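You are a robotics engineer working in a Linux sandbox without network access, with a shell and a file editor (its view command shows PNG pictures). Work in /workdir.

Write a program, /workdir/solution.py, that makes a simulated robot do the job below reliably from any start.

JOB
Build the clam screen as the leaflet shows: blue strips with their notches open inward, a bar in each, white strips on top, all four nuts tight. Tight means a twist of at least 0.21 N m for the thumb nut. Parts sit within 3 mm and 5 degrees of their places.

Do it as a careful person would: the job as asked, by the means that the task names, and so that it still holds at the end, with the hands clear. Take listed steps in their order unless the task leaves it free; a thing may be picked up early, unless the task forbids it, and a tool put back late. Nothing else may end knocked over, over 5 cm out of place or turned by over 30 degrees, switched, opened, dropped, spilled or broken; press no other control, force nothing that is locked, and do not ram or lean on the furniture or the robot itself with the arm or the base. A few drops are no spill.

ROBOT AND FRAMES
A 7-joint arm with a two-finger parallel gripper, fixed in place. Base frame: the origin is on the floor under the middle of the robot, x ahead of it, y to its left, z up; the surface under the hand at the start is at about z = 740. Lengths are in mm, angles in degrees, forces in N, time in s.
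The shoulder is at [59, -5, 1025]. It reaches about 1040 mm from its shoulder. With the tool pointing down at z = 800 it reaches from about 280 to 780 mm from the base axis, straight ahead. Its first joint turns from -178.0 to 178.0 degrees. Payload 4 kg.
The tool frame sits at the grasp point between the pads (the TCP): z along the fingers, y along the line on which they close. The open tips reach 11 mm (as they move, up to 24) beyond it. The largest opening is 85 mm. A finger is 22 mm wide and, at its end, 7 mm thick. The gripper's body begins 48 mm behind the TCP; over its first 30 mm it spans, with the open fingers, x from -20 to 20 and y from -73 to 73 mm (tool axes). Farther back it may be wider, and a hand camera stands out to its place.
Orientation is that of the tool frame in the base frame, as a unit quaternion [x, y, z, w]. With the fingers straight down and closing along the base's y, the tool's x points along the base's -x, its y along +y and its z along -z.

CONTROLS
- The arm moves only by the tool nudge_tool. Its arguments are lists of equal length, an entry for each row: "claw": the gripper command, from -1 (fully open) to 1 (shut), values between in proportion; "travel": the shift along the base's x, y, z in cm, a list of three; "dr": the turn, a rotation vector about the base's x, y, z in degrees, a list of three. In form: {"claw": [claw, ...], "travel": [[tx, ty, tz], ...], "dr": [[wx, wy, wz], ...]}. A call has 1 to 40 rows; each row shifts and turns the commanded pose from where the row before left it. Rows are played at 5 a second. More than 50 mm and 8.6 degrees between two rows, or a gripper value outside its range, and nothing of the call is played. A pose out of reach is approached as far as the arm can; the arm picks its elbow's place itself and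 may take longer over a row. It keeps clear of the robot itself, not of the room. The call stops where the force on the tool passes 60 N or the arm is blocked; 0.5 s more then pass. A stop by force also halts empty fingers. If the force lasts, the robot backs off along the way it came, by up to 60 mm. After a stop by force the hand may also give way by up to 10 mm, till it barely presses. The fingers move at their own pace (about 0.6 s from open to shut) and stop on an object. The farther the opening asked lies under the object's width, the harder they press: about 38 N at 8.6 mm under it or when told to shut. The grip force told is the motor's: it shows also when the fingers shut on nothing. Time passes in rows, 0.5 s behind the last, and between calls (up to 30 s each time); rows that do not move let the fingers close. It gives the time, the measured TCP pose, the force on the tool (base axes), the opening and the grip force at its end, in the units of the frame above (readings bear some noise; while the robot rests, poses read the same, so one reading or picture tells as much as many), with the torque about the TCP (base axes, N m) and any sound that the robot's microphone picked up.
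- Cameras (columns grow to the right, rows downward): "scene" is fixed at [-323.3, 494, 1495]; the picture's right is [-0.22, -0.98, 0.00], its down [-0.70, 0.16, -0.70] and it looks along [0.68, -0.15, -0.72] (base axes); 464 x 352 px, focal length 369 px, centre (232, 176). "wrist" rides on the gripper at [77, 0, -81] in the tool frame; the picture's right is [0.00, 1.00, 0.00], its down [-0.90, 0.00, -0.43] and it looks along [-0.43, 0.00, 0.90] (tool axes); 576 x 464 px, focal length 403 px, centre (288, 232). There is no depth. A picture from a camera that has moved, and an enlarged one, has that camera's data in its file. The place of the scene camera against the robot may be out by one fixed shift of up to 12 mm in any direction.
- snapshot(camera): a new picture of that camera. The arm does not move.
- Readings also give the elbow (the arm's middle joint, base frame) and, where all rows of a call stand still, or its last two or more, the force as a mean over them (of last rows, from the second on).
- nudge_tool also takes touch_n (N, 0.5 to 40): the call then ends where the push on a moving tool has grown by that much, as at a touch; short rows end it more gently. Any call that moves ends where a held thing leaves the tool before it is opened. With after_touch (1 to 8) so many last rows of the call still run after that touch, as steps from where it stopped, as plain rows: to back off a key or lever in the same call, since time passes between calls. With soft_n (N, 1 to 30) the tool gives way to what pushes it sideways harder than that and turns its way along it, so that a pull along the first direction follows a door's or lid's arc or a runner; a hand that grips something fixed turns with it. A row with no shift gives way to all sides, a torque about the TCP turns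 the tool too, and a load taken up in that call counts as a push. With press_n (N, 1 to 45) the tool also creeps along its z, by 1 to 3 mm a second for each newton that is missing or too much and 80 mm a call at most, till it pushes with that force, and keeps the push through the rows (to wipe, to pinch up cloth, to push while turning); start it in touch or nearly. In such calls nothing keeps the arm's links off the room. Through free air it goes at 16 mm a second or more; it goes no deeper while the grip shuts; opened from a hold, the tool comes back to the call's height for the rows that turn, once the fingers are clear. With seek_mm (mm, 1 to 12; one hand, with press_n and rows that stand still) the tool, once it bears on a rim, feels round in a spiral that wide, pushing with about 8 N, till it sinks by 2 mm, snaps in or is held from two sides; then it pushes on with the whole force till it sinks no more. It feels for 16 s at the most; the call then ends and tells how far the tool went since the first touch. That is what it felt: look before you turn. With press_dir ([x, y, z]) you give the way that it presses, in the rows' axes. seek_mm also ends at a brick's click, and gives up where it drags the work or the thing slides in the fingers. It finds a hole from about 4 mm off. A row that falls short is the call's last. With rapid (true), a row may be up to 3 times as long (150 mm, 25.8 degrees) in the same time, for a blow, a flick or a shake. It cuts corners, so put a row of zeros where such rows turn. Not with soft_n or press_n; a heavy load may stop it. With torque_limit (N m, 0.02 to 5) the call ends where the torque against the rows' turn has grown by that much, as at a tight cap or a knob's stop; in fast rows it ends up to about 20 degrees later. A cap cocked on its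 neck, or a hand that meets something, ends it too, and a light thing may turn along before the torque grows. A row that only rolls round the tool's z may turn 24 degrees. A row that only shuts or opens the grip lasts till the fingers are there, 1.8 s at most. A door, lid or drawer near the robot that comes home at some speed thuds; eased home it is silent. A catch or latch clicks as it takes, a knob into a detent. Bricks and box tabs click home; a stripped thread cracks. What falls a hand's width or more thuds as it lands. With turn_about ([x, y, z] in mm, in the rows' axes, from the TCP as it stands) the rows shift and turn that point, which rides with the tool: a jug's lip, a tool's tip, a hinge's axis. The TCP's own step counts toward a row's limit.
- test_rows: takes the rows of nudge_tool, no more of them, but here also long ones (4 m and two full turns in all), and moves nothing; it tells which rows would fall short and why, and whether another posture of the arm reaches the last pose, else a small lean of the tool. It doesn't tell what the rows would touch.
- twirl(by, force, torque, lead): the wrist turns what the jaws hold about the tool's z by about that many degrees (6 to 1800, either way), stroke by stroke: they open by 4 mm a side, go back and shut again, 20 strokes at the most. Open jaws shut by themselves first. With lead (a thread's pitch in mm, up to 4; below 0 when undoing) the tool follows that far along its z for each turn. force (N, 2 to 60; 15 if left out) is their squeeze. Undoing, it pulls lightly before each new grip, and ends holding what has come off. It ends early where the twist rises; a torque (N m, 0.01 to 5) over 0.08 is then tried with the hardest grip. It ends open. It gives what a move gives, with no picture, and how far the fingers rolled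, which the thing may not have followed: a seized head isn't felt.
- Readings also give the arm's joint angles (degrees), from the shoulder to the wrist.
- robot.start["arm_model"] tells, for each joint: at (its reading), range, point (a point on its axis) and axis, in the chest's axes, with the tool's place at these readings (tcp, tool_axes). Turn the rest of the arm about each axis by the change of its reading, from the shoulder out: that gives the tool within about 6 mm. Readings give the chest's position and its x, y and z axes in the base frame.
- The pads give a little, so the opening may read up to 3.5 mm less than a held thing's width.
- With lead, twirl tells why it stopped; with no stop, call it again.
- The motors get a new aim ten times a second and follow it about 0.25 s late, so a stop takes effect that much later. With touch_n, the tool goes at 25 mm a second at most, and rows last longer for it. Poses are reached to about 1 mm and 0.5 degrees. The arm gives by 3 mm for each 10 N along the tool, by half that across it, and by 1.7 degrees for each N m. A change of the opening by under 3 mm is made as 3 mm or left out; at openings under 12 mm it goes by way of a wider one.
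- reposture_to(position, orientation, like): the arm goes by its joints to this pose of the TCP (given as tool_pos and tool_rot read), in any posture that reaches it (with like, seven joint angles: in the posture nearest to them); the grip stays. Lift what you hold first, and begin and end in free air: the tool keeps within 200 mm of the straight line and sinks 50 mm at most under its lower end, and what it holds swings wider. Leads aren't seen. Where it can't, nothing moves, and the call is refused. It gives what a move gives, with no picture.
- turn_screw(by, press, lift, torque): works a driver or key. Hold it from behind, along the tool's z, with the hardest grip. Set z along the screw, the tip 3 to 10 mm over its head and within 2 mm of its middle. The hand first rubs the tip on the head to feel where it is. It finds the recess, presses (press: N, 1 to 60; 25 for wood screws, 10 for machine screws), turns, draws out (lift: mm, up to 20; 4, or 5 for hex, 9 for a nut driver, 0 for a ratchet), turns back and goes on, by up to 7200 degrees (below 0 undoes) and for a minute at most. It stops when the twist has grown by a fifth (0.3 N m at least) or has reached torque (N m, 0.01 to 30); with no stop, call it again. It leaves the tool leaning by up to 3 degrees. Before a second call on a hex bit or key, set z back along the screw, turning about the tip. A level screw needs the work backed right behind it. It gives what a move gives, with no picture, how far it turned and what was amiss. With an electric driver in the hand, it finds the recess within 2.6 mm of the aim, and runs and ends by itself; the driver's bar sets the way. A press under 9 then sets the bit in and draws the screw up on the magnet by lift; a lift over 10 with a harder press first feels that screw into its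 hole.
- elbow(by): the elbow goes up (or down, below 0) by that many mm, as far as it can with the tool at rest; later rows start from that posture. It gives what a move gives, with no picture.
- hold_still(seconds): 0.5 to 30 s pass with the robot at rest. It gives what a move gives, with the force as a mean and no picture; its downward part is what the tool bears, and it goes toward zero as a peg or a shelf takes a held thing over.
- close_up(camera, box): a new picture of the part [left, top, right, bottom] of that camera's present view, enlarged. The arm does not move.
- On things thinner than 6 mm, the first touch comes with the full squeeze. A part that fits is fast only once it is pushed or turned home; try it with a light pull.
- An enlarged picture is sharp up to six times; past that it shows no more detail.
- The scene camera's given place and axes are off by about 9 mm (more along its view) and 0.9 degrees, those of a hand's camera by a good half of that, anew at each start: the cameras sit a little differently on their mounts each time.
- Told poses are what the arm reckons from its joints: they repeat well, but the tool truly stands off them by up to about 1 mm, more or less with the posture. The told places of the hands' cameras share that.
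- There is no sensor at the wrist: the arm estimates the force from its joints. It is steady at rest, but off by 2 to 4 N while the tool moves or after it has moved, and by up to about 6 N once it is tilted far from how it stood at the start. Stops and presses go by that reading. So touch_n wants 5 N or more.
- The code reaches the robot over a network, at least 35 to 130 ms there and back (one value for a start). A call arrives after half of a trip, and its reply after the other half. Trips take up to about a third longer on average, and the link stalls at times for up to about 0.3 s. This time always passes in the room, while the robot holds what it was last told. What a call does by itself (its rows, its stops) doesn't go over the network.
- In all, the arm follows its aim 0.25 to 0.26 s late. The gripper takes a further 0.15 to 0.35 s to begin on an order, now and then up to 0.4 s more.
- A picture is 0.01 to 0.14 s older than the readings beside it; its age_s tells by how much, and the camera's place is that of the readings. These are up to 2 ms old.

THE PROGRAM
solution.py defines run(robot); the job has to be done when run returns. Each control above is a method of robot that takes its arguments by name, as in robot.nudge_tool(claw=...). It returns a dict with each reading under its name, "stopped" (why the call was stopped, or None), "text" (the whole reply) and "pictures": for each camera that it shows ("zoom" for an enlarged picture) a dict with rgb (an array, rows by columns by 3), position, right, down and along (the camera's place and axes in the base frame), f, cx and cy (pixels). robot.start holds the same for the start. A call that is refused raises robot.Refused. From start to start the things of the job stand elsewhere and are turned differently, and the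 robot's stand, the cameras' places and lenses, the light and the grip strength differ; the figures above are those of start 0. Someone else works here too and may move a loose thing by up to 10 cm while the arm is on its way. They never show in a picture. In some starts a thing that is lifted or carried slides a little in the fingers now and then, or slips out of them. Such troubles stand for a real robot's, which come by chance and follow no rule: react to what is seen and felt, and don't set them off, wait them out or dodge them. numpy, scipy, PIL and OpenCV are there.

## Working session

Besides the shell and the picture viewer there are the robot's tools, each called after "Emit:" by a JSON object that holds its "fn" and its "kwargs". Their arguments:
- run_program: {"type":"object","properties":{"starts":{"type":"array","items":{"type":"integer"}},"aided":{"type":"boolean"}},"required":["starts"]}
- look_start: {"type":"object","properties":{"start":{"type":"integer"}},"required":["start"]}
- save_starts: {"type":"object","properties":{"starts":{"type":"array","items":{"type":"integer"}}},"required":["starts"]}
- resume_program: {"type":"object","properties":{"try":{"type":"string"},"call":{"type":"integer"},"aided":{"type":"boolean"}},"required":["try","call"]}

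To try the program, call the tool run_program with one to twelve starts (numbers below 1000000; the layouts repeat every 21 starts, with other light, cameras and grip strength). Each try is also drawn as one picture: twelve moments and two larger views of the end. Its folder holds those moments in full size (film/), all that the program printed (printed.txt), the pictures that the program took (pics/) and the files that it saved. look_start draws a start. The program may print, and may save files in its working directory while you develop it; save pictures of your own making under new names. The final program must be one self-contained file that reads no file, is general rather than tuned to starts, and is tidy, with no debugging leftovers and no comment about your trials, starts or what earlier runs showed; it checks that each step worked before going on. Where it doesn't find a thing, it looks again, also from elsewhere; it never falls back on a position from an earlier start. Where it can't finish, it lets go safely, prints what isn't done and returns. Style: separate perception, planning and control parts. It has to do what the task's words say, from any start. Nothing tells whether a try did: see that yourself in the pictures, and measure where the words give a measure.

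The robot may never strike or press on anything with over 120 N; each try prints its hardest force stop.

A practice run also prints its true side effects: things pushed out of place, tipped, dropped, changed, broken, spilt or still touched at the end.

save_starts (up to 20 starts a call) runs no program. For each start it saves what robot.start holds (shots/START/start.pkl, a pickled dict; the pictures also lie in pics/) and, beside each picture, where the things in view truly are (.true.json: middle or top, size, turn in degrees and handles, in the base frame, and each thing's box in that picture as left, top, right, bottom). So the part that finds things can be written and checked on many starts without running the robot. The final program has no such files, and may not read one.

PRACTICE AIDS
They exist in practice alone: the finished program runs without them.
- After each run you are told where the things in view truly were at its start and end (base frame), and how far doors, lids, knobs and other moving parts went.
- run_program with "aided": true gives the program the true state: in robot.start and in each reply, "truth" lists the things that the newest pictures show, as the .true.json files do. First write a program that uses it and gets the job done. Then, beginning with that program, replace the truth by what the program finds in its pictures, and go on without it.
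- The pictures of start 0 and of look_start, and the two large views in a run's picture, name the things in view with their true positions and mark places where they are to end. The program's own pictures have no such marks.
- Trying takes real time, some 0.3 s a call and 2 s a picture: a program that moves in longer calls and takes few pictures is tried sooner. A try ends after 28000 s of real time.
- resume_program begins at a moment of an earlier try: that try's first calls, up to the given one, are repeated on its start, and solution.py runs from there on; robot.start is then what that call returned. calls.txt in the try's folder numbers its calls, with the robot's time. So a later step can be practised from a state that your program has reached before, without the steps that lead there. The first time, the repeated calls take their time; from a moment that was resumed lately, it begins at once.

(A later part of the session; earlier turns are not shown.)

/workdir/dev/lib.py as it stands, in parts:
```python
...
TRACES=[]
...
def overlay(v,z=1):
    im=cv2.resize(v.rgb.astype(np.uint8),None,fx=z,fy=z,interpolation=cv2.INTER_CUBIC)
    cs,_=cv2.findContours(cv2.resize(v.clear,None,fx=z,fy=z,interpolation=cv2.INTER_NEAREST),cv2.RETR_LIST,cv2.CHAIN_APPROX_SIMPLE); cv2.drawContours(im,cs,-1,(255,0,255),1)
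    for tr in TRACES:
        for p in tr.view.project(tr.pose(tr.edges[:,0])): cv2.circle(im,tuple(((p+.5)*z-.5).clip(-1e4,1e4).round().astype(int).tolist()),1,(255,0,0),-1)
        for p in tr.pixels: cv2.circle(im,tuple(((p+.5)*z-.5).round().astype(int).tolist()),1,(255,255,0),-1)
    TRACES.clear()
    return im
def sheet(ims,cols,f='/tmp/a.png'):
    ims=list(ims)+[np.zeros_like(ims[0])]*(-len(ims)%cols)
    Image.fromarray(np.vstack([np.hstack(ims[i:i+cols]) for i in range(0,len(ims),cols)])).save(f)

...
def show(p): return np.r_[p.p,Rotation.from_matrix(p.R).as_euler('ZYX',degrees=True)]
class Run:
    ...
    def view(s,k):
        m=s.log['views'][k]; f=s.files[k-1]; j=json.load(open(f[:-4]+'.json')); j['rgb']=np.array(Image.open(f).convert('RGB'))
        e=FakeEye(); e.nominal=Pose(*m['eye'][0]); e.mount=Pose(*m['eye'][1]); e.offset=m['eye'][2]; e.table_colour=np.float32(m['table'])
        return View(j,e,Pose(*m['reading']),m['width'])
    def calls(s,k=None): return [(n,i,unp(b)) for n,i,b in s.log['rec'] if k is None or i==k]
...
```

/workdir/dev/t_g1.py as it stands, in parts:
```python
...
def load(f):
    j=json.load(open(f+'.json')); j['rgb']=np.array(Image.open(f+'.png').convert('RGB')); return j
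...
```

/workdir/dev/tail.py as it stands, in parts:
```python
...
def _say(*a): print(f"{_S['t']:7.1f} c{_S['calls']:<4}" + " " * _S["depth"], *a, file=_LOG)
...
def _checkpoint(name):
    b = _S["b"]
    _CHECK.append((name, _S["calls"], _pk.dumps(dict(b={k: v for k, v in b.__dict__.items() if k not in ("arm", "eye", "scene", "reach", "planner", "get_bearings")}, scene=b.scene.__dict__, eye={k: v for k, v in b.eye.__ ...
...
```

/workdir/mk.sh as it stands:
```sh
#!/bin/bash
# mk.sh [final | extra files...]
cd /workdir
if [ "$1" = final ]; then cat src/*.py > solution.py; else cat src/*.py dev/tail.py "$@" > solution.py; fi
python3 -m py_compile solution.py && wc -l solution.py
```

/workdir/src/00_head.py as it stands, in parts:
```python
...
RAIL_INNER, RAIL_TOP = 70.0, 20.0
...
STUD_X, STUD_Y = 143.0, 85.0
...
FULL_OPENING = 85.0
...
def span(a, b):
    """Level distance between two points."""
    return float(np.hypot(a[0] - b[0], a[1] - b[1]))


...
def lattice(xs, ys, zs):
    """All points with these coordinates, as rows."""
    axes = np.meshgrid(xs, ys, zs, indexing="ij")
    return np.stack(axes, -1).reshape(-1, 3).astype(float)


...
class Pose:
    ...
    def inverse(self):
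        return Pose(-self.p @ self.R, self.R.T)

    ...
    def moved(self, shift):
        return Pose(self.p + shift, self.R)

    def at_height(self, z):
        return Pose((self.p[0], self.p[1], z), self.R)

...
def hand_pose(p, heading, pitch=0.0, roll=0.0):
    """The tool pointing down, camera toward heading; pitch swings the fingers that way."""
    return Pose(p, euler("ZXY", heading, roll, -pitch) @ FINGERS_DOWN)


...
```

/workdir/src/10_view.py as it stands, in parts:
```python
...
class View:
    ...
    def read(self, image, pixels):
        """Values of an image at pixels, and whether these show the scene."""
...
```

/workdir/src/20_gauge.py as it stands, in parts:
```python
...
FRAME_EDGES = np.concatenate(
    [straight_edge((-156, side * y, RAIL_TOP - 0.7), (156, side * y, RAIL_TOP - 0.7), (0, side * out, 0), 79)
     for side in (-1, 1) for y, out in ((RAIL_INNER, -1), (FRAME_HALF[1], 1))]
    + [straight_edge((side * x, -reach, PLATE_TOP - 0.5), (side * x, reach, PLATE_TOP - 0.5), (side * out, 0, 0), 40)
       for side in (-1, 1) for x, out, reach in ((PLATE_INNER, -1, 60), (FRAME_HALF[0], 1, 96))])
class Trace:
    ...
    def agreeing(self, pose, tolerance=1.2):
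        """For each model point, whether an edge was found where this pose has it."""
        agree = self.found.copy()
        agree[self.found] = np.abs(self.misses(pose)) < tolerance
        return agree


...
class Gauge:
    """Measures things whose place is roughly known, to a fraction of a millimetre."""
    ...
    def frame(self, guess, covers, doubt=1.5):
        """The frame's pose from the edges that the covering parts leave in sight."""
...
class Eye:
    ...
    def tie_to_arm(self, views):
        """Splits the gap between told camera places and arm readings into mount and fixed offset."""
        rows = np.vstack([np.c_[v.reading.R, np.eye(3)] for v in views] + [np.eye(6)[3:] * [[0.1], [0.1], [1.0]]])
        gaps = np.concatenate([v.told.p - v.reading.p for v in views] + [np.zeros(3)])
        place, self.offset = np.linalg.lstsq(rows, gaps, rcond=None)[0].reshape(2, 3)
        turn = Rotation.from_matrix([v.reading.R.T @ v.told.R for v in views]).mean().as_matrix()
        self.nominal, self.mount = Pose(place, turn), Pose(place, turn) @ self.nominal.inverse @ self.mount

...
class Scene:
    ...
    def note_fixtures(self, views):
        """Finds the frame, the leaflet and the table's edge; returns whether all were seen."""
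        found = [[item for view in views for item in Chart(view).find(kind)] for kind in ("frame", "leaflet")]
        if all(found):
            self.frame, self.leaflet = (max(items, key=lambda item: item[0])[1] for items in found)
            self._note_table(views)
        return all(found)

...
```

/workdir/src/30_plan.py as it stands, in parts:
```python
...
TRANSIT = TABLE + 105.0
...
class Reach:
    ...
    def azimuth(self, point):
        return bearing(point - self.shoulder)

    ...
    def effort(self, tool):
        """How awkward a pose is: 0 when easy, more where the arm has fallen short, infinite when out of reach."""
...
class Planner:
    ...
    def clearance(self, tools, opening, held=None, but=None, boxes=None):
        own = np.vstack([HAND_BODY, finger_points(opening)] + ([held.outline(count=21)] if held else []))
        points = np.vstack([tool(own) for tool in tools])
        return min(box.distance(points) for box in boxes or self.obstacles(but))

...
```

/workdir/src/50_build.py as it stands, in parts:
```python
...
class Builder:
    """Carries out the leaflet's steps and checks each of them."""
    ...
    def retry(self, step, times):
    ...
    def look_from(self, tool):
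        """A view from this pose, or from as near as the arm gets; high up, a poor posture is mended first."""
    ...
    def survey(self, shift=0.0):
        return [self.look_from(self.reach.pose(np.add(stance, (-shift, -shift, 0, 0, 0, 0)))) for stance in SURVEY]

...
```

```bash
cd /workdir; grep -B5 -A6 "TROUBLE.*fell short" runs/054_start7010/log.txt | sed 's/  */ /g' | cut -c1-230; grep -B48 -A1 "TROUBLE.*both studs" runs/054_start7013/log.txt | sed 's/  */ /g' | grep -v "gauge_held\|underside\|= part" | cut -c1-130
```

```text
 794.5 c393 > let_go 44 
 796.1 c394 . nudge 1 [659.7, 358.3, 816.9] F [0.0, -2.0, -0.9] w 44.1 q [28, 60, -7, 52, 5, 61, 8] 
 796.1 c394 > tighten nut[-143. -85. 51.5 0. 0. 0. ]w0 
 796.1 c394 u 50.3
 797.7 c396 . nudge 5 [655.0, 366.9, 836.9] F [0.3, -0.7, -1.8] w 44.1 q [30, 68, -6, 28, 5, 84, 9] 
 797.7 c396 !! TROUBLE tighten pic86 the arm fell short of its goal
 797.7 c396 > recover the arm fell short of its goal 
 797.7 c396 > fit 1
 797.7 c396 > find_frame 
 797.7 c396 > spot_frame 
 800.5 c398 . nudge 11 [464.8, 365.9, 1077.1] F [0.3, -1.6, -0.8] w 85.0 q [34, 22, -11, 76, 3, 68, 3] 
 800.5 c399 = frame pic87 [503.58 413.58 740. 130.69 0. 0. ]
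 526.1 c344 > line_up 
 531.0 c346 . nudge 21 [552.3, 363.4, 832.8] F [1.7, 0.2, -1.8] w 22.0 q [40, 52, 8, 65, -7, 64, -62] 
 531.0 c347 grip [66.88 0.37 24.31] [-0.16 -0.47 0.02]
 531.0 c347 = frame pic83 [453.58 370.37 740. 150.72 0. 0. ]
 531.0 c347 > seat_strip 
 531.0 c347 > hover 61.50 
 532.8 c348 . nudge 6 [554.0, 412.4, 825.7] F [0.6, -2.4, -0.9] w 22.0 q [43, 57, 8, 56, -8, 68, -65] 
 534.4 c349 . nudge 5 [553.6, 411.6, 826.1] F [0.1, 0.5, -1.5] w 22.0 q [43, 57, 8, 56, -8, 68, -65] 
 536.1 c350 . nudge 5 [553.7, 411.4, 825.3] F [0.6, -2.0, -2.5] w 22.0 q [42, 57, 8, 56, -8, 68, -65] 
 537.6 c351 . nudge 5 [553.7, 412.1, 826.1] F [2.0, -2.8, -2.5] w 22.0 q [42, 57, 8, 55, -8, 68, -65] 
 539.2 c352 . nudge 5 [553.3, 412.4, 825.7] F [0.3, -1.1, -2.1] w 22.0 q [43, 57, 8, 56, -8, 68, -65] 
 541.0 c353 . nudge 6 {'touch_n': 7} [552.9, 411.6, 815.6] F [0.4, -2.7, 1.6] w 22.0 q [42, 58, 8, 56, -8, 67, -64] 
 541.0 c354 grip [66.56 0.35 24.31] [-0.3 0.2 0.06]
 549.4 c355 . nudge 39 [553.0, 412.1, 813.2] F [0.8, -1.6, -1.8] w 22.0 q [43, 58, 8, 56, -8, 67, -65] 
 550.2 c356 . nudge 1 {'touch_n': 7} [553.0, 412.1, 813.2] F [0.7, -1.5, -2.0] w 22.0 q [43, 58, 8, 56, -8, 67, -65] 
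 550.2 c357 grip [65.99 0.38 24.01] [-0.44 1.48 0.08]
 558.7 c358 . nudge 39 [553.1, 412.2, 811.3] F [0.0, -1.6, -3.0] w 22.0 q [43, 58, 8, 56, -8, 66, -65] 
 559.5 c359 . nudge 1 {'touch_n': 7} [553.1, 412.1, 811.4] F [-0.2, -1.5, -3.1] w 22.0 q [43, 58, 8, 56, -8, 66, -65] 
 559.5 c360 grip [66.04 0.37 23.99] [-0.44 2.15 0.08]
 567.9 c361 . nudge 39 [553.1, 411.7, 809.4] F [0.8, -1.7, -2.2] w 22.0 q [43, 58, 8, 56, -8, 66, -65] 
 568.7 c362 . nudge 1 {'touch_n': 7} [553.1, 411.6, 809.4] F [0.7, -1.6, -2.2] w 22.0 q [43, 58, 8, 56, -8, 66, -65] 
 568.7 c363 grip [65.68 0.38 24.24] [-0.43 2.37 0.07]
 577.1 c364 . nudge 39 [553.1, 411.7, 807.6] F [0.7, -1.9, -1.9] w 22.0 q [43, 58, 8, 57, -8, 66, -65] 
 577.9 c365 . nudge 1 {'touch_n': 7} [553.1, 411.7, 807.6] F [0.5, -1.6, -2.0] w 22.0 q [43, 58, 8, 57, -8, 66, -65] 
 577.9 c366 grip [65.44 0.4 24.16] [-0.44 3.08 0.05]
 577.9 c366 = work_down pic88 False
 577.9 c366 !! TROUBLE seat_strip pic88 the strip didn't pass over both studs
 577.9 c366 > recover the strip didn't pass over both studs 
```

```bash
cd /workdir; grep "= frame" runs/054_start7003/log.txt | awk '$1>500' | sed 's/  */ /g' | cut -c1-70 | tr '\n' ';'; cat > /tmp/v.py <<'EOF'
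exec(open('/workdir/dev/lib.py').read())
R=Run('054_start7003'); ims=[]
for k in (96,124):
    for n,i,(a,kw) in R.calls(k):
        if n=='frame':
            v=R.view(k)
            try: print(show(a[0]),show(Gauge(v).frame(*a,**kw)))
            except Trouble as e: print(k,e)
            tr=TRACES[0]; ag=tr.agreeing(tr.pose); ends=tr.in_sight&(FRAME_EDGES[:,1,0]!=0)
            print(tr.in_sight.sum(),tr.found.sum(),ag.sum(),'ends',ends.sum(),tr.found[ends].sum(),ag[ends].sum(),show(a[0].inverse@tr.pose),v.table_colour)
            ims.append(overlay(tr.view,2)[:620,100:1060])
sheet(ims,2)
EOF
python3 /tmp/v.py; cat > /tmp/an2.py <<'EOF'
import pickle,numpy as np
np.set_printoptions(suppress=True,precision=1,linewidth=200)
O=pickle.load(open('/tmp/f52.pkl','rb'))+pickle.load(open('/tmp/f54.pkl','rb'))
for a,b in zip(O,O[1:]):
    if a[3]==4 and a[0]==b[0] and b[3]<4: print(a[0][-4:],a[1],a[2],*a[5][0],'next',*b[5][0])
EOF
python3 /tmp/an2.py
```

```text
 512.1 c314 = frame pic75 [386.32 376.79 740. 135.23 0. 0. ]; 556.3 c335 = frame pic79 [388.88 375.01 740. 135.19 0. 0. ]; 560.5 c338 = frame pic80 [390.31 374.85 740. 135.14 0. 0. ]; 604.5 c358 = frame pic85 [389.54 371.78 740. 135.24 0. 0. ]; 618.7 c370 = frame pic88 [388.62 375.95 740. 135.14 0. 0. ]; 844.3 c398 = frame pic92 [390.42 368.75 740. 135.51 0. 0. ]; 1070.3 c424 = frame pic96 [390.8 373.03 740. 135.2 0. 0. ]; 1090.1 c439 = frame pic100 [391. 371.59 740. 135.26 0. 0. ]; 1115.8 c458 = frame pic105 [391.86 372.28 740. 135.2 0. 0. ]; 1135.2 c473 = frame pic109 [391.18 372.46 740. 135.17 0. 0. ]; 1141.8 c479 = frame pic111 [391.08 372.98 740. 135.17 0. 0. ]; 1148.2 c485 = frame pic113 [391.61 372.02 740. 135.23 0. 0. ]; 1176.1 c504 = frame pic118 [391.81 371.89 740. 135.2 0. 0. ]; 1195.7 c519 = frame pic122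 [390.93 371.55 740. 135.19 0. 0. ]; 1201.5 c525 = frame pic124 [391.02 372.16 740. 135.2 0. 0. ]; 1207.4 c531 = frame pic126 [391.44 371.98 740. 135.17 0. 0. ]; 1234.8 c550 = frame pic131 [390.85 371.37 740. 135.31 0. 0. ]; 1255.1 c563 = frame pic134 [390.38 371.83 740. 134.97 0. 0. ]; 1479.9 c595 = frame pic138 [392.52 370.62 740. 135.07 0. 0. ];[389.53 371.46 740.   135.25   0.     0.  ] [390.8  373.03 740.   135.2    0.     0.  ]
263 263 260 ends 144 144 144 [ 0.2  -2.04 -0.   -0.03 -0.   -0.  ] [130. 202. 160.]
[390.41 371.01 740.   135.5    0.     0.  ] [391.02 372.16 740.   135.2    0.     0.  ]
249 245 243 ends 143 143 143 [ 0.36 -1.29 -0.   -0.29 -0.   -0.  ] [117. 182. 144.]
6008 44 4 [1.9 0.6 0.1] [154 160 128 128] next [-0.3  0.4 -0. ] [21 21 48 48]
6008 78 10 [ 0.2  1.4 -0. ] [160 160  51  51] next [-0.2  0.   0.1] [45 45 19 19]
6012 27 0 [ 0.2 -0.4  0. ] [160 160 316 316] next [-0.5 -0.2 -0.1] [46 46 69 71]
6012 55 3 [ 0.1 -0.8  0.1] [160 160 124 124] next [-0.3  0.3  0. ] [37 37 43 43]
6012 74 6 [0.  0.7 0.1] [158 160  84  84] next [-0.   0.1  0. ] [ 0  0 48 48]
6012 88 8 [1.6 0.8 0.2] [157 160  84  84] next [ 0.1 -0.3 -0. ] [40 41 41 41]
6018 72 11 [-0.6 -1.8 -0. ] [152 152 118 126] next [ 1.2 -0.6  0. ] [48 48 18 25]
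6021 52 6 [1.3 0.2 0.2] [157 160 124 125] next [-0.  -0.3 -0.1] [ 0  0 42 42]
6022 83 13 [ 0.6  0.7 -0.1] [143 143  57  57] next [-0.9  1.4 -0. ] [34 37 35 35]
6023 19 0 [ 0.2  0.2 -0.1] [160 160 316 316] next [ 0.3 -0.4  0.1] [48 49 80 82]
6023 75 11 [ 0.2 -1.   0.1] [152 152  92  92] next [0.3 0.  0.1] [46 46 19 22]
6024 37 2 [ 0. -1. -0.] [160 160 175 182] next [ 0.5 -0.2 -0. ] [34 34 36 36]
6010 26 1 [ 0.1 -1.  -0. ] [160 160 237 237] next [0.5 0.2 0.1] [48 49 56 73]
6010 65 9 [ 0.1  1.3 -0.3] [160 160  58  66] next [0.6 0.9 0.1] [36 36 33 33]
7003 79 11 [ 0.4 -1.3  0.2] [152 152  88 129] next [-1.1 -0.9 -0.1] [49 50 13 26]
7003 96 14 [ 0.2 -2.  -0.1] [144 144 116 119] next [-0.3 -0.  -0.2] [13 13  0 18]
7003 105 14 [ 0.1 -1.8 -0. ] [140 140 116 122] next [ 0.7 -0.  -0.2] [14 14  0 18]
7003 109 14 [ 0.4 -1.7 -0.1] [146 146 113 119] next [ 0.2 -0.  -0.1] [13 13  0 18]
7003 111 14 [ 0.9 -1.5 -0.1] [145 145 115 120] next [-0.4 -0.  -0.2] [13 13  0 17]
7003 118 14 [-0.5 -2.1 -0. ] [143 143 112 118] next [ 0.9 -0.  -0.1] [14 14  0 19]
7003 122 14 [ 0.1  0.6 -0.4] [140 140  65  67] next [ 0.5 -0.  -0.3] [14 14  0 19]
7003 124 14 [ 0.4 -1.3 -0.3] [143 143 100 106] next [-0.  -0.  -0.1] [14 14  0 18]
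7003 131 14 [-0.5 -0.1 -0.2] [140 140  93  93] next [ 0.7 -0.  -0.3] [15 15  0  0]
7009 72 11 [ 0.2 -1.5  0.1] [151 151  47  47] next [1.4 1.8 0. ] [49 49 29 29]
7010 22 0 [0.1 0.1 0.2] [160 160 316 316] next [-0.6 -0.4  0. ] [50 52 78 80]
7010 87 13 [-0.7  1.1 -0.3] [145 148  58  58] next [-0.3  0.5  0. ] [20 20 18 18]
7011 61 9 [ 0.4 -0.6 -0.1] [160 160 136 152] next [-0.5  0.5  0. ] [40 40 31 31]
7011 67 9 [ 0.3 -0.5 -0. ] [160 160 136 141] next [-0.3  0.3 -0.1] [35 35 33 33]
7012 26 0 [-0.4 -0.  -0.1] [159 160 316 316] next [-0.  -0.4 -0. ] [43 43 61 63]
7013 20 0 [-0.   0.1  0. ] [160 160 316 316] next [-0.2  1.1 -0.1] [52 54 91 94]
7013 73 10 [-0.1  0.7  0.1] [160 160  71  71] next [-0.3  1.8 -0. ] [49 50 15 26]
7013 89 11 [ 0.1 -1.  -0.2] [150 150  47  61] next [-0.9  2.4  0. ] [52 54 16 30]
7018 63 9 [-0.1  1.8  0.1] [160 160  44  53] next [0.5 1.3 0. ] [37 38 33 33]
7018 69 9 [0.1 1.2 0.1] [160 160  58  58] next [ 0.9  1.4 -0. ] [34 34 34 34]
7018 88 12 [ 1.   0.4 -0.2] [144 144  95  95] next [0.  2.  0.1] [20 20 18 18]
7020 30 0 [-0.1  1.2 -0.1] [159 160 316 316] next [ 0.4 -0.2  0. ] [ 52  53 101 103]
```

View /tmp/a.png

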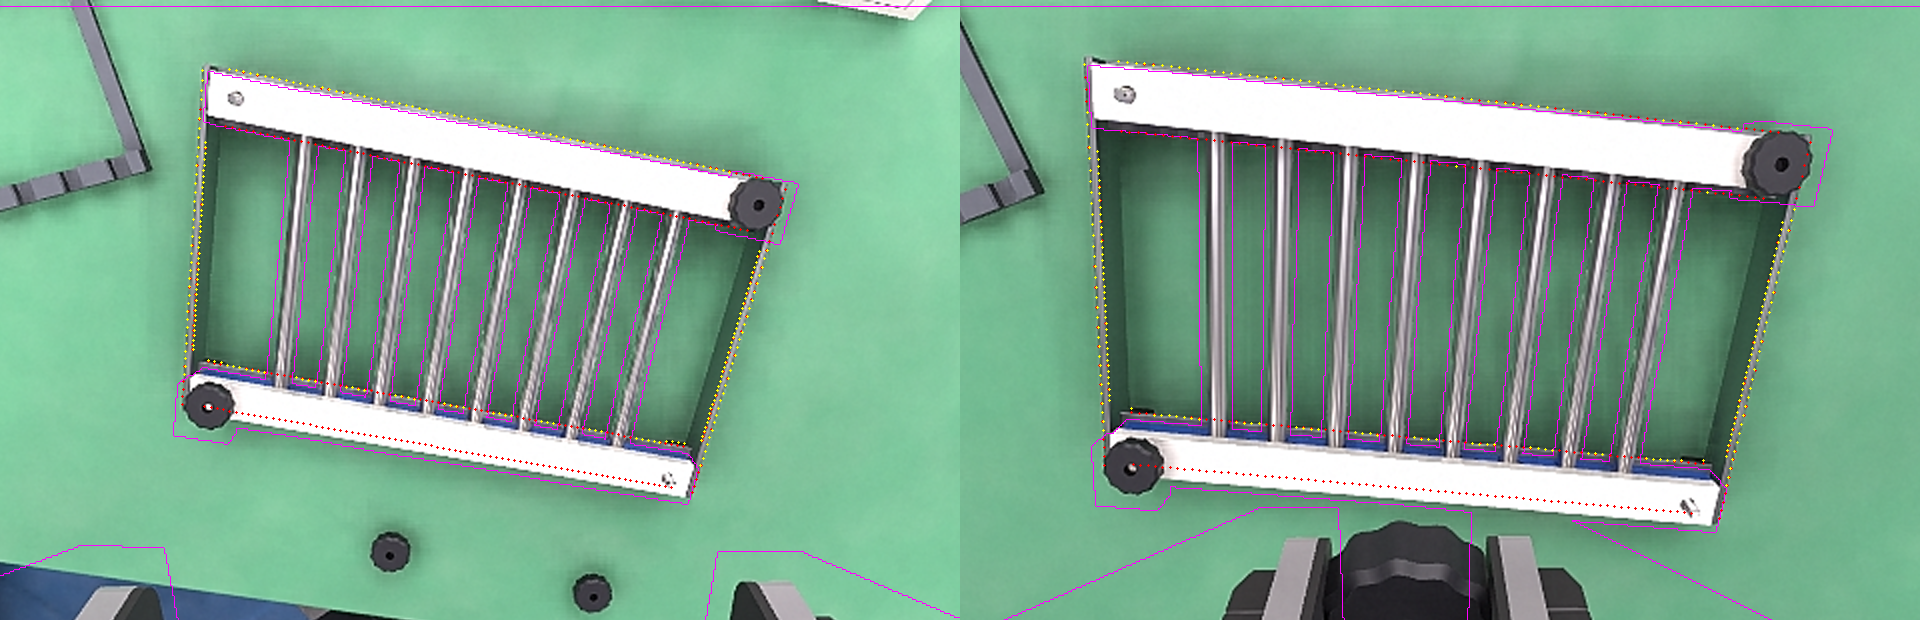

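```bash
cd /workdir; grep -B1 "= calibrate\|mount" runs/054_start7003/log.txt | sed 's/  */ /g' | cut -c1-130; for d in runs/054* runs/052*; do echo -n "${d: -4} "; grep "mount" $d/log.txt | tail -1 | cut -c22-; done; python3 - <<'EOF'
import re
L=open('/workdir/runs/054_start7003/log.txt').read().split('\n'); q=''
for l in L:
    if '. nudge' in l: q=re.sub(r'F \[.*?\] w','',l[l.index('nudge')+8:])[:75]
    if '> ' in l and 'hover' not in l: st=l.split('> ')[1].split()[0]
    if 'seek' in l: print('SEEK',re.sub(' +',' ',l)[:260])
    if '= frame' in l and float(l.split()[0])<1080: print(re.sub(' +',' ',l)[:62],st,q)
EOF
```

```text
 55.4 c41 . nudge 10 [229.1, 383.0, 882.1] F [0.1, -2.0, 0.0] w 85.1 q [52, 20, -17, 121, 15, 26, -14] 
 55.4 c42 = calibrate pic13 [387.84 371.75 740. 133.7 0. 0. ]
 55.4 c42 mount [ 3.68 3.89 -6.51 0.03 0.5 -0.47]
 59.4 c44 . nudge 16 [216.0, 447.1, 855.2] F [-0.8, -2.3, 0.4] w 85.1 q [87, 37, 16, 94, 0, 53, -107] 
 59.4 c45 = calibrate pic14 [388.1 371.72 740. 133.65 0. 0. ]
 59.4 c45 mount [ 3.96 3.63 -6.62 0.07 0.48 -0.49]
 60.9 c47 . nudge 4 [217.6, 446.0, 845.1] F [-0.5, -2.6, -1.1] w 85.1 q [77, 35, 10, 98, -8, 47, -97] 
 60.9 c48 = calibrate pic15 [388.41 372.95 740. 134.14 0. 0. ]
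 60.9 c48 mount [ 3.9 4.54 -6.73 -0.39 0.54 -0.25]
 67.5 c50 . nudge 29 [284.2, 415.9, 844.6] F [-0.3, -2.7, -1.5] w 85.1 q [35, 43, -43, 97, 36, 54, 74] 
 67.5 c51 = calibrate pic16 [388.57 373.57 740. 134.32 0. 0. ]
 67.5 c51 mount [ 3.81 4.89 -6.75 -0.6 0.57 -0.15]
 69.2 c53 . nudge 5 [285.5, 416.2, 856.0] F [-0.6, -1.9, -1.7] w 85.1 q [26, 47, -49, 93, 28, 58, 84] 
 69.2 c54 = calibrate pic17 [388.6 373.26 740. 134.2 0. 0. ]
 69.2 c54 mount [ 3.64 4.59 -6.55 -0.48 0.59 -0.2 ]
6010 nt [ 0.85 -0.59 -2.06  1.18  0.07  0.01]
7003 nt [ 3.64  4.59 -6.55 -0.48  0.59 -0.2 ]
7009 nt [-1.45  1.36  2.06  0.72 -0.35  0.27]
7010 nt [-2.96  3.94 -4.05  0.04  0.18  0.68]
7011 nt [-1.89 -2.9   0.08  0.72 -0.53 -0.49]
7012 nt [-5.03  0.65  1.45 -0.55 -0.03  0.46]
7013 nt [ 4.07  0.22 -9.09  0.28  0.11  0.54]
7018 nt [ 2.29 -3.14  3.37  0.08 -0.07 -0.11]
7019 nt [-2.44  3.14 -9.61 -1.11 -0.06  0.01]
7020 nt [ -2.52  -5.11 -10.4    0.42   0.33  -0.27]
6007 nt [ 2.46 -2.68 -6.7   0.44 -0.22  0.51]
6008 nt [-5.18  0.65  3.69 -0.26 -0.18  0.15]
6009 nt [-1.74  1.67 -6.89  0.29  0.9  -0.01]
6010 nt [ 0.69 -0.42 -1.97  1.4   0.09  0.08]
6012 nt [ 0.35  0.65 -2.08  0.07  0.73 -0.63]
6013 nt [ 1.62  2.34  8.32  0.   -0.28  0.06]
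6018 nt [-7.27  4.12 -3.54  0.6   0.32  0.31]
6021 nt [-2.21  1.07  3.73  0.05 -0.08  0.05]
6022 nt [-3.5  -0.82  0.38 -0.53  0.03  0.49]
6023 nt [ 1.9  -2.17  0.49  0.25  0.24 -0.17]
6024 nt [-4.21 -1.76 -3.96 -0.31 -0.05  0.18]
6026 nt [ -2.69   0.99 -11.28  -1.01   0.42   0.1 ]
 116.6 c67 = frame pic20 [389.05 372.6 740. 134.25 0. 0. ] line_up   [291.7, 415.1, 833.8]  22.1 q [52, 37, -13, 98, 11, 46, 64]   
 172.8 c92 = frame pic26 [389.08 374.92 740. 134.84 0. 0. ] check_strip   [402.6, 338.6, 1006.2]  85.1 q [49, 36, 17, 66, -14, 93, -19]   
 190.4 c105 = frame pic29 [387.9 370.88 740. 134.99 0. 0. ] line_up   [486.0, 332.9, 834.3]  22.1 q [49, 44, 20, 84, -16, 55, -71]   
 215.0 c119 = frame pic32 [390.67 369.66 740. 135.15 0. 0. ] check_strip   [433.2, 354.7, 1007.3]  85.1 q [61, 23, 34, 90, -26, 62, -126]   
 234.4 c131 = frame pic35 [387.41 370.95 740. 135.13 0. 0. ] line_up   [500.5, 325.3, 832.9]  9.9 q [37, 44, 1, 82, -1, 54, 9]   
 243.5 c137 = frame pic36 [386.95 372.05 740. 135.16 0. 0. ] check_bar   [426.9, 327.8, 869.3]  84.8 q [72, 38, 33, 96, -6, 49, -76]   
 259.5 c149 = frame pic39 [387.75 371.36 740. 135.17 0. 0. ] line_up   [474.8, 350.3, 832.6]  9.9 q [42, 44, 4, 83, -3, 54, 8]   
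 274.7 c159 = frame pic40 [387.82 371.42 740. 135.12 0. 0. ] check_bar   [404.7, 349.7, 869.3]  85.1 q [78, 39, 37, 96, -9, 50, -77]   
 290.3 c171 = frame pic43 [387.75 372.04 740. 135.16 0. 0. ] line_up   [453.2, 371.3, 831.8]  9.9 q [49, 44, 10, 84, -8, 54, 8]   
 300.5 c178 = frame pic44 [387.8 372.09 740. 135.11 0. 0. ] check_bar   [382.2, 372.6, 869.5]  85.1 q [84, 41, 42, 94, -14, 53, -76]   
 315.8 c190 = frame pic47 [387.32 373.01 740. 135.16 0. 0. ] line_up   [430.9, 394.4, 832.1]  9.9 q [55, 44, 14, 84, -12, 54, 7]   
 330.8 c200 = frame pic48 [387.45 372.83 740. 135.24 0. 0. ] check_bar   [422.8, 317.9, 869.3]  85.1 q [20, 36, -18, 95, -6, 51, 94]   
 346.2 c212 = frame pic51 [387.77 373.15 740. 135.21 0. 0. ] line_up   [409.4, 415.8, 831.0]  9.9 q [56, 44, 10, 83, -8, 54, 1]   
 354.9 c218 = frame pic52 [388.11 373.12 740. 135.26 0. 0. ] check_bar   [401.2, 339.6, 869.1]  85.1 q [20, 37, -24, 96, -2, 48, 87]   
 368.6 c230 = frame pic55 [388.62 373.49 740. 135.19 0. 0. ] line_up   [387.9, 438.2, 830.5]  9.9 q [56, 44, 5, 82, -5, 54, -4]   
 377.1 c236 = frame pic56 [388.63 373.5 740. 135.28 0. 0. ] check_bar   [380.3, 361.7, 869.1]  85.1 q [20, 38, -30, 97, 4, 47, 79]   
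 391.9 c248 = frame pic59 [388.94 373.53 740. 135.2 0. 0. ] line_up   [366.4, 460.5, 832.3]  9.9 q [56, 45, 0, 80, 0, 55, -11]   
 400.4 c254 = frame pic60 [389.31 373.9 740. 134.97 0. 0. ] check_bar   [358.2, 383.8, 869.8]  85.1 q [20, 39, -35, 97, 8, 46, 72]   
 416.2 c267 = frame pic63 [389.71 373.36 740. 135.2 0. 0. ] line_up   [343.7, 481.9, 834.2]  9.9 q [58, 42, -3, 88, 6, 44, -20]   
 426.4 c274 = frame pic64 [388.35 374.42 740. 135.27 0. 0. ] check_bar   [338.0, 405.0, 869.1]  85.1 q [21, 40, -41, 97, 15, 46, 62]   
 444.6 c287 = frame pic67 [388.77 375.03 740. 135.23 0. 0. ] line_up   [290.7, 415.1, 834.0]  22.1 q [52, 37, -14, 98, 12, 46, 64]   
 512.1 c314 = frame pic75 [386.32 376.79 740. 135.23 0. 0. ] check_strip   [342.7, 390.8, 1019.7]  85.1 q [58, 36, 2, 62, 3, 96, 19]   
 556.3 c335 = frame pic79 [388.88 375.01 740. 135.19 0. 0. ] spot_frame   [384.9, 385.5, 1079.2]  22.1 q [53, 23, 4, 71, -1, 81, -9]   
 560.5 c338 = frame pic80 [390.31 374.85 740. 135.14 0. 0. ] line_up   [346.0, 473.5, 834.9]  22.1 q [50, 46, -16, 80, 14, 56, 65]   
 604.5 c358 = frame pic85 [389.54 371.78 740. 135.24 0. 0. ] check_strip   [399.0, 411.2, 982.6]  85.1 q [34, 28, -33, 88, 30, 59, 123]   
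 618.7 c370 = frame pic88 [388.62 375.95 740. 135.14 0. 0. ] line_up  [218.0, 373.3, 837.4]  28.0 q [64, 30, -4, 111, 3, 39, 5]   
SEEK  639.6 c373 . nudge 4 {'press_n': 9, 'seek_mm': 3, 'press_dir': [0, 0, -1]} [228.9, 412.5, 818.8] F [0.9, 1.8, 5.1] w 28.0 q [64, 35, -5, 105, 4, 39, 2] {'the tool went since the first touch': [1.8, -3.5, -0.3]} 
 844.3 c398 = frame pic92 [390.42 368.75 740. 135.51 0. 0. ] line_up   [525.4, 304.5, 836.9]  25.9 q [36, 49, 3, 70, -1, 67, 12]   
SEEK  866.9 c402 . nudge 4 {'press_n': 9, 'seek_mm': 3, 'press_dir': [0, 0, -1]} [551.4, 328.3, 817.5] F [2.6, -0.3, 7.0] w 25.9 q [35, 55, 2, 62, -1, 70, 11] {'the tool went since the first touch': [-1.8, -2.0, -0.2]} 
 1070.3 c424 = frame pic96 [390.8 373.03 740. 135.2 0. 0. ] spot_frame   [393.6, 386.5, 1165.1]  85.1 q [45, 25, -7, 53, 3, 97, 4]   
SEEK  1271.3 c570 . nudge 4 {'press_n': 9, 'seek_mm': 3, 'press_dir': [0, 0, -1]} [430.5, 209.3, 816.9] F [-1.0, -1.9, 0.4] w 27.5 q [33, 37, 7, 102, -7, 48, -6] stopped in row 4: it sank and bears again, or is held from two sides; the commanded pose is now the mea
SEEK  1486.3 c598 . nudge 4 {'press_n': 9, 'seek_mm': 3, 'press_dir': [0, 0, -1]} [351.8, 533.5, 816.4] F [0.1, -1.4, -0.9] w 26.9 q [61, 58, -2, 56, 3, 73, 12] stopped in row 4: it sank and bears again, or is held from two sides; the commanded pose is now the meas
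```

```bash
cd /workdir; python3 - <<'EOF'
import re
T={7018:134.4,7003:134.0,7009:135.57,7010:130.88,7011:85.99,7012:53.81,7013:149.86,7019:144.17,7020:134.29,6010:133.87}
for s,t in T.items():
    L=open(f'/workdir/runs/054_start{s}/log.txt').read()
    h=[float(x.split()[3]) for x in re.findall(r'= frame pic\d+ \[([^\]]*)\]',L)]
    m=[float(x.split()[3]) for x in re.findall(r'mount \[([^\]]*)\]',L)]
    print(s,[round((x-t+90)%180-90,2) for x in h[-4:]],'mount roll',m,'seeks',L.count('seek_mm'))
EOF
ls shots | head -3; f=$(ls shots/*/pics/*scene.true.json 2>/dev/null | head -1); echo $f; head -c 500 $f; head -c 400 start0/pics/*.true.json 2>/dev/null
```

```text
7018 [-0.49, -0.59, -0.57, -0.53] mount roll [-0.12, 0.09, 0.03, 0.1, 0.08] seeks 0
7003 [1.17, 1.31, 0.97, 1.07] mount roll [0.03, 0.07, -0.39, -0.6, -0.48] seeks 4
7009 [-0.49, -0.49, -0.54, -0.51] mount roll [-0.05, 0.9, 0.97, 0.78, 0.72] seeks 0
7010 [1.36, -0.19, -0.15, -0.16] mount roll [0.1, 0.27, 0.36, 0.11, 0.04] seeks 1
7011 [-0.02, 0.06, -0.1, -0.21] mount roll [0.7, 0.78, 0.79, 0.76, 0.72] seeks 0
7012 [0.2, 0.52, 0.47, 0.46] mount roll [-0.09, -0.15, -0.3, -0.49, -0.55] seeks 0
7013 [0.36, 0.58, 0.54, 0.55] mount roll [0.48, 0.59, 0.29, 0.25, 0.28] seeks 0
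7019 [1.15, 1.11, 0.88, 0.81] mount roll [-0.4, -0.55, -0.44, -1.16, -1.11] seeks 3
7020 [-0.15, -0.26, -0.28, -0.42] mount roll [0.15, 0.52, 0.34, 0.44, 0.42] seeks 0
6010 [0.52, 0.44, -0.28, -0.22] mount roll [0.07, 0.31, 1.44, 1.23, 1.18] seeks 1
0
1
10
shots/0/pics/000_scene.true.json
{"time_s": 0.0, "things": [{"name": "screen frame", "centre": [434.0, 371.0, 769.0], "size": [332.0, 200.0, 58.0], "yaw": -48.0, "tilt": 0, "foot_top_z": [740.0, 797.0], "box": [143, 113, 271, 217]}, {"name": "steel bar", "centre": [112.0, 705.0, 750.0], "size": [10.0, 183.0, 10.0], "yaw": -34.0, "tilt": 0, "foot_top_z": [745.0, 755.0], "box": [49, 274, 124, 307]}, {"name": "steel bar", "centre": [135.0, 685.0, 750.0], "size": [10.0, 183.0, 10.0], "yaw": -34.0, "tilt": 0, "foot_top_z": [745.0, 7
```

```bash
cd /workdir; cat > dev/keep/x17.py <<'EOF'

def _build(self):
    views = self.survey(0); self.eye.tie_to_arm(views); self.scene.note_fixtures(views)
    self.retry(self.calibrate, 6); _checkpoint("cal")
    pl = self.planner
    corners = self.scene.frame(lattice((-STUD_X + 20, STUD_X - 20), (-STUD_Y + 15, STUD_Y - 15), RAIL_TOP))
    corners = sorted(corners, key=lambda point: abs(span(point, self.reach.shoulder) - 470))
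    corners = sorted(corners, key=lambda point: span(point, corners[0]))
    for twist in (0, 100, -100):
        for k, corner in enumerate(corners):
            if twist and k < 2: continue
            hand = hand_pose((0, 0, 0), self.reach.azimuth(corner) + twist, 15 if twist == 0 else 5)
            camera = hand @ self.eye.mount
            tool = hand.moved(corner - 180 * camera.R @ (0, -0.15, 0.99) - camera.p)
            tool = tool.at_height(max(tool.p[2], TRANSIT))
            if self.reach.effort(tool) < np.inf and pl.clearance([tool], FULL_OPENING) > 15:
                v = self.look_from(tool); _say("EXTRA", v.index, k, twist)
Builder.build = _build
EOF
./mk.sh dev/keep/x17.py
```

```text
2392 solution.py
```

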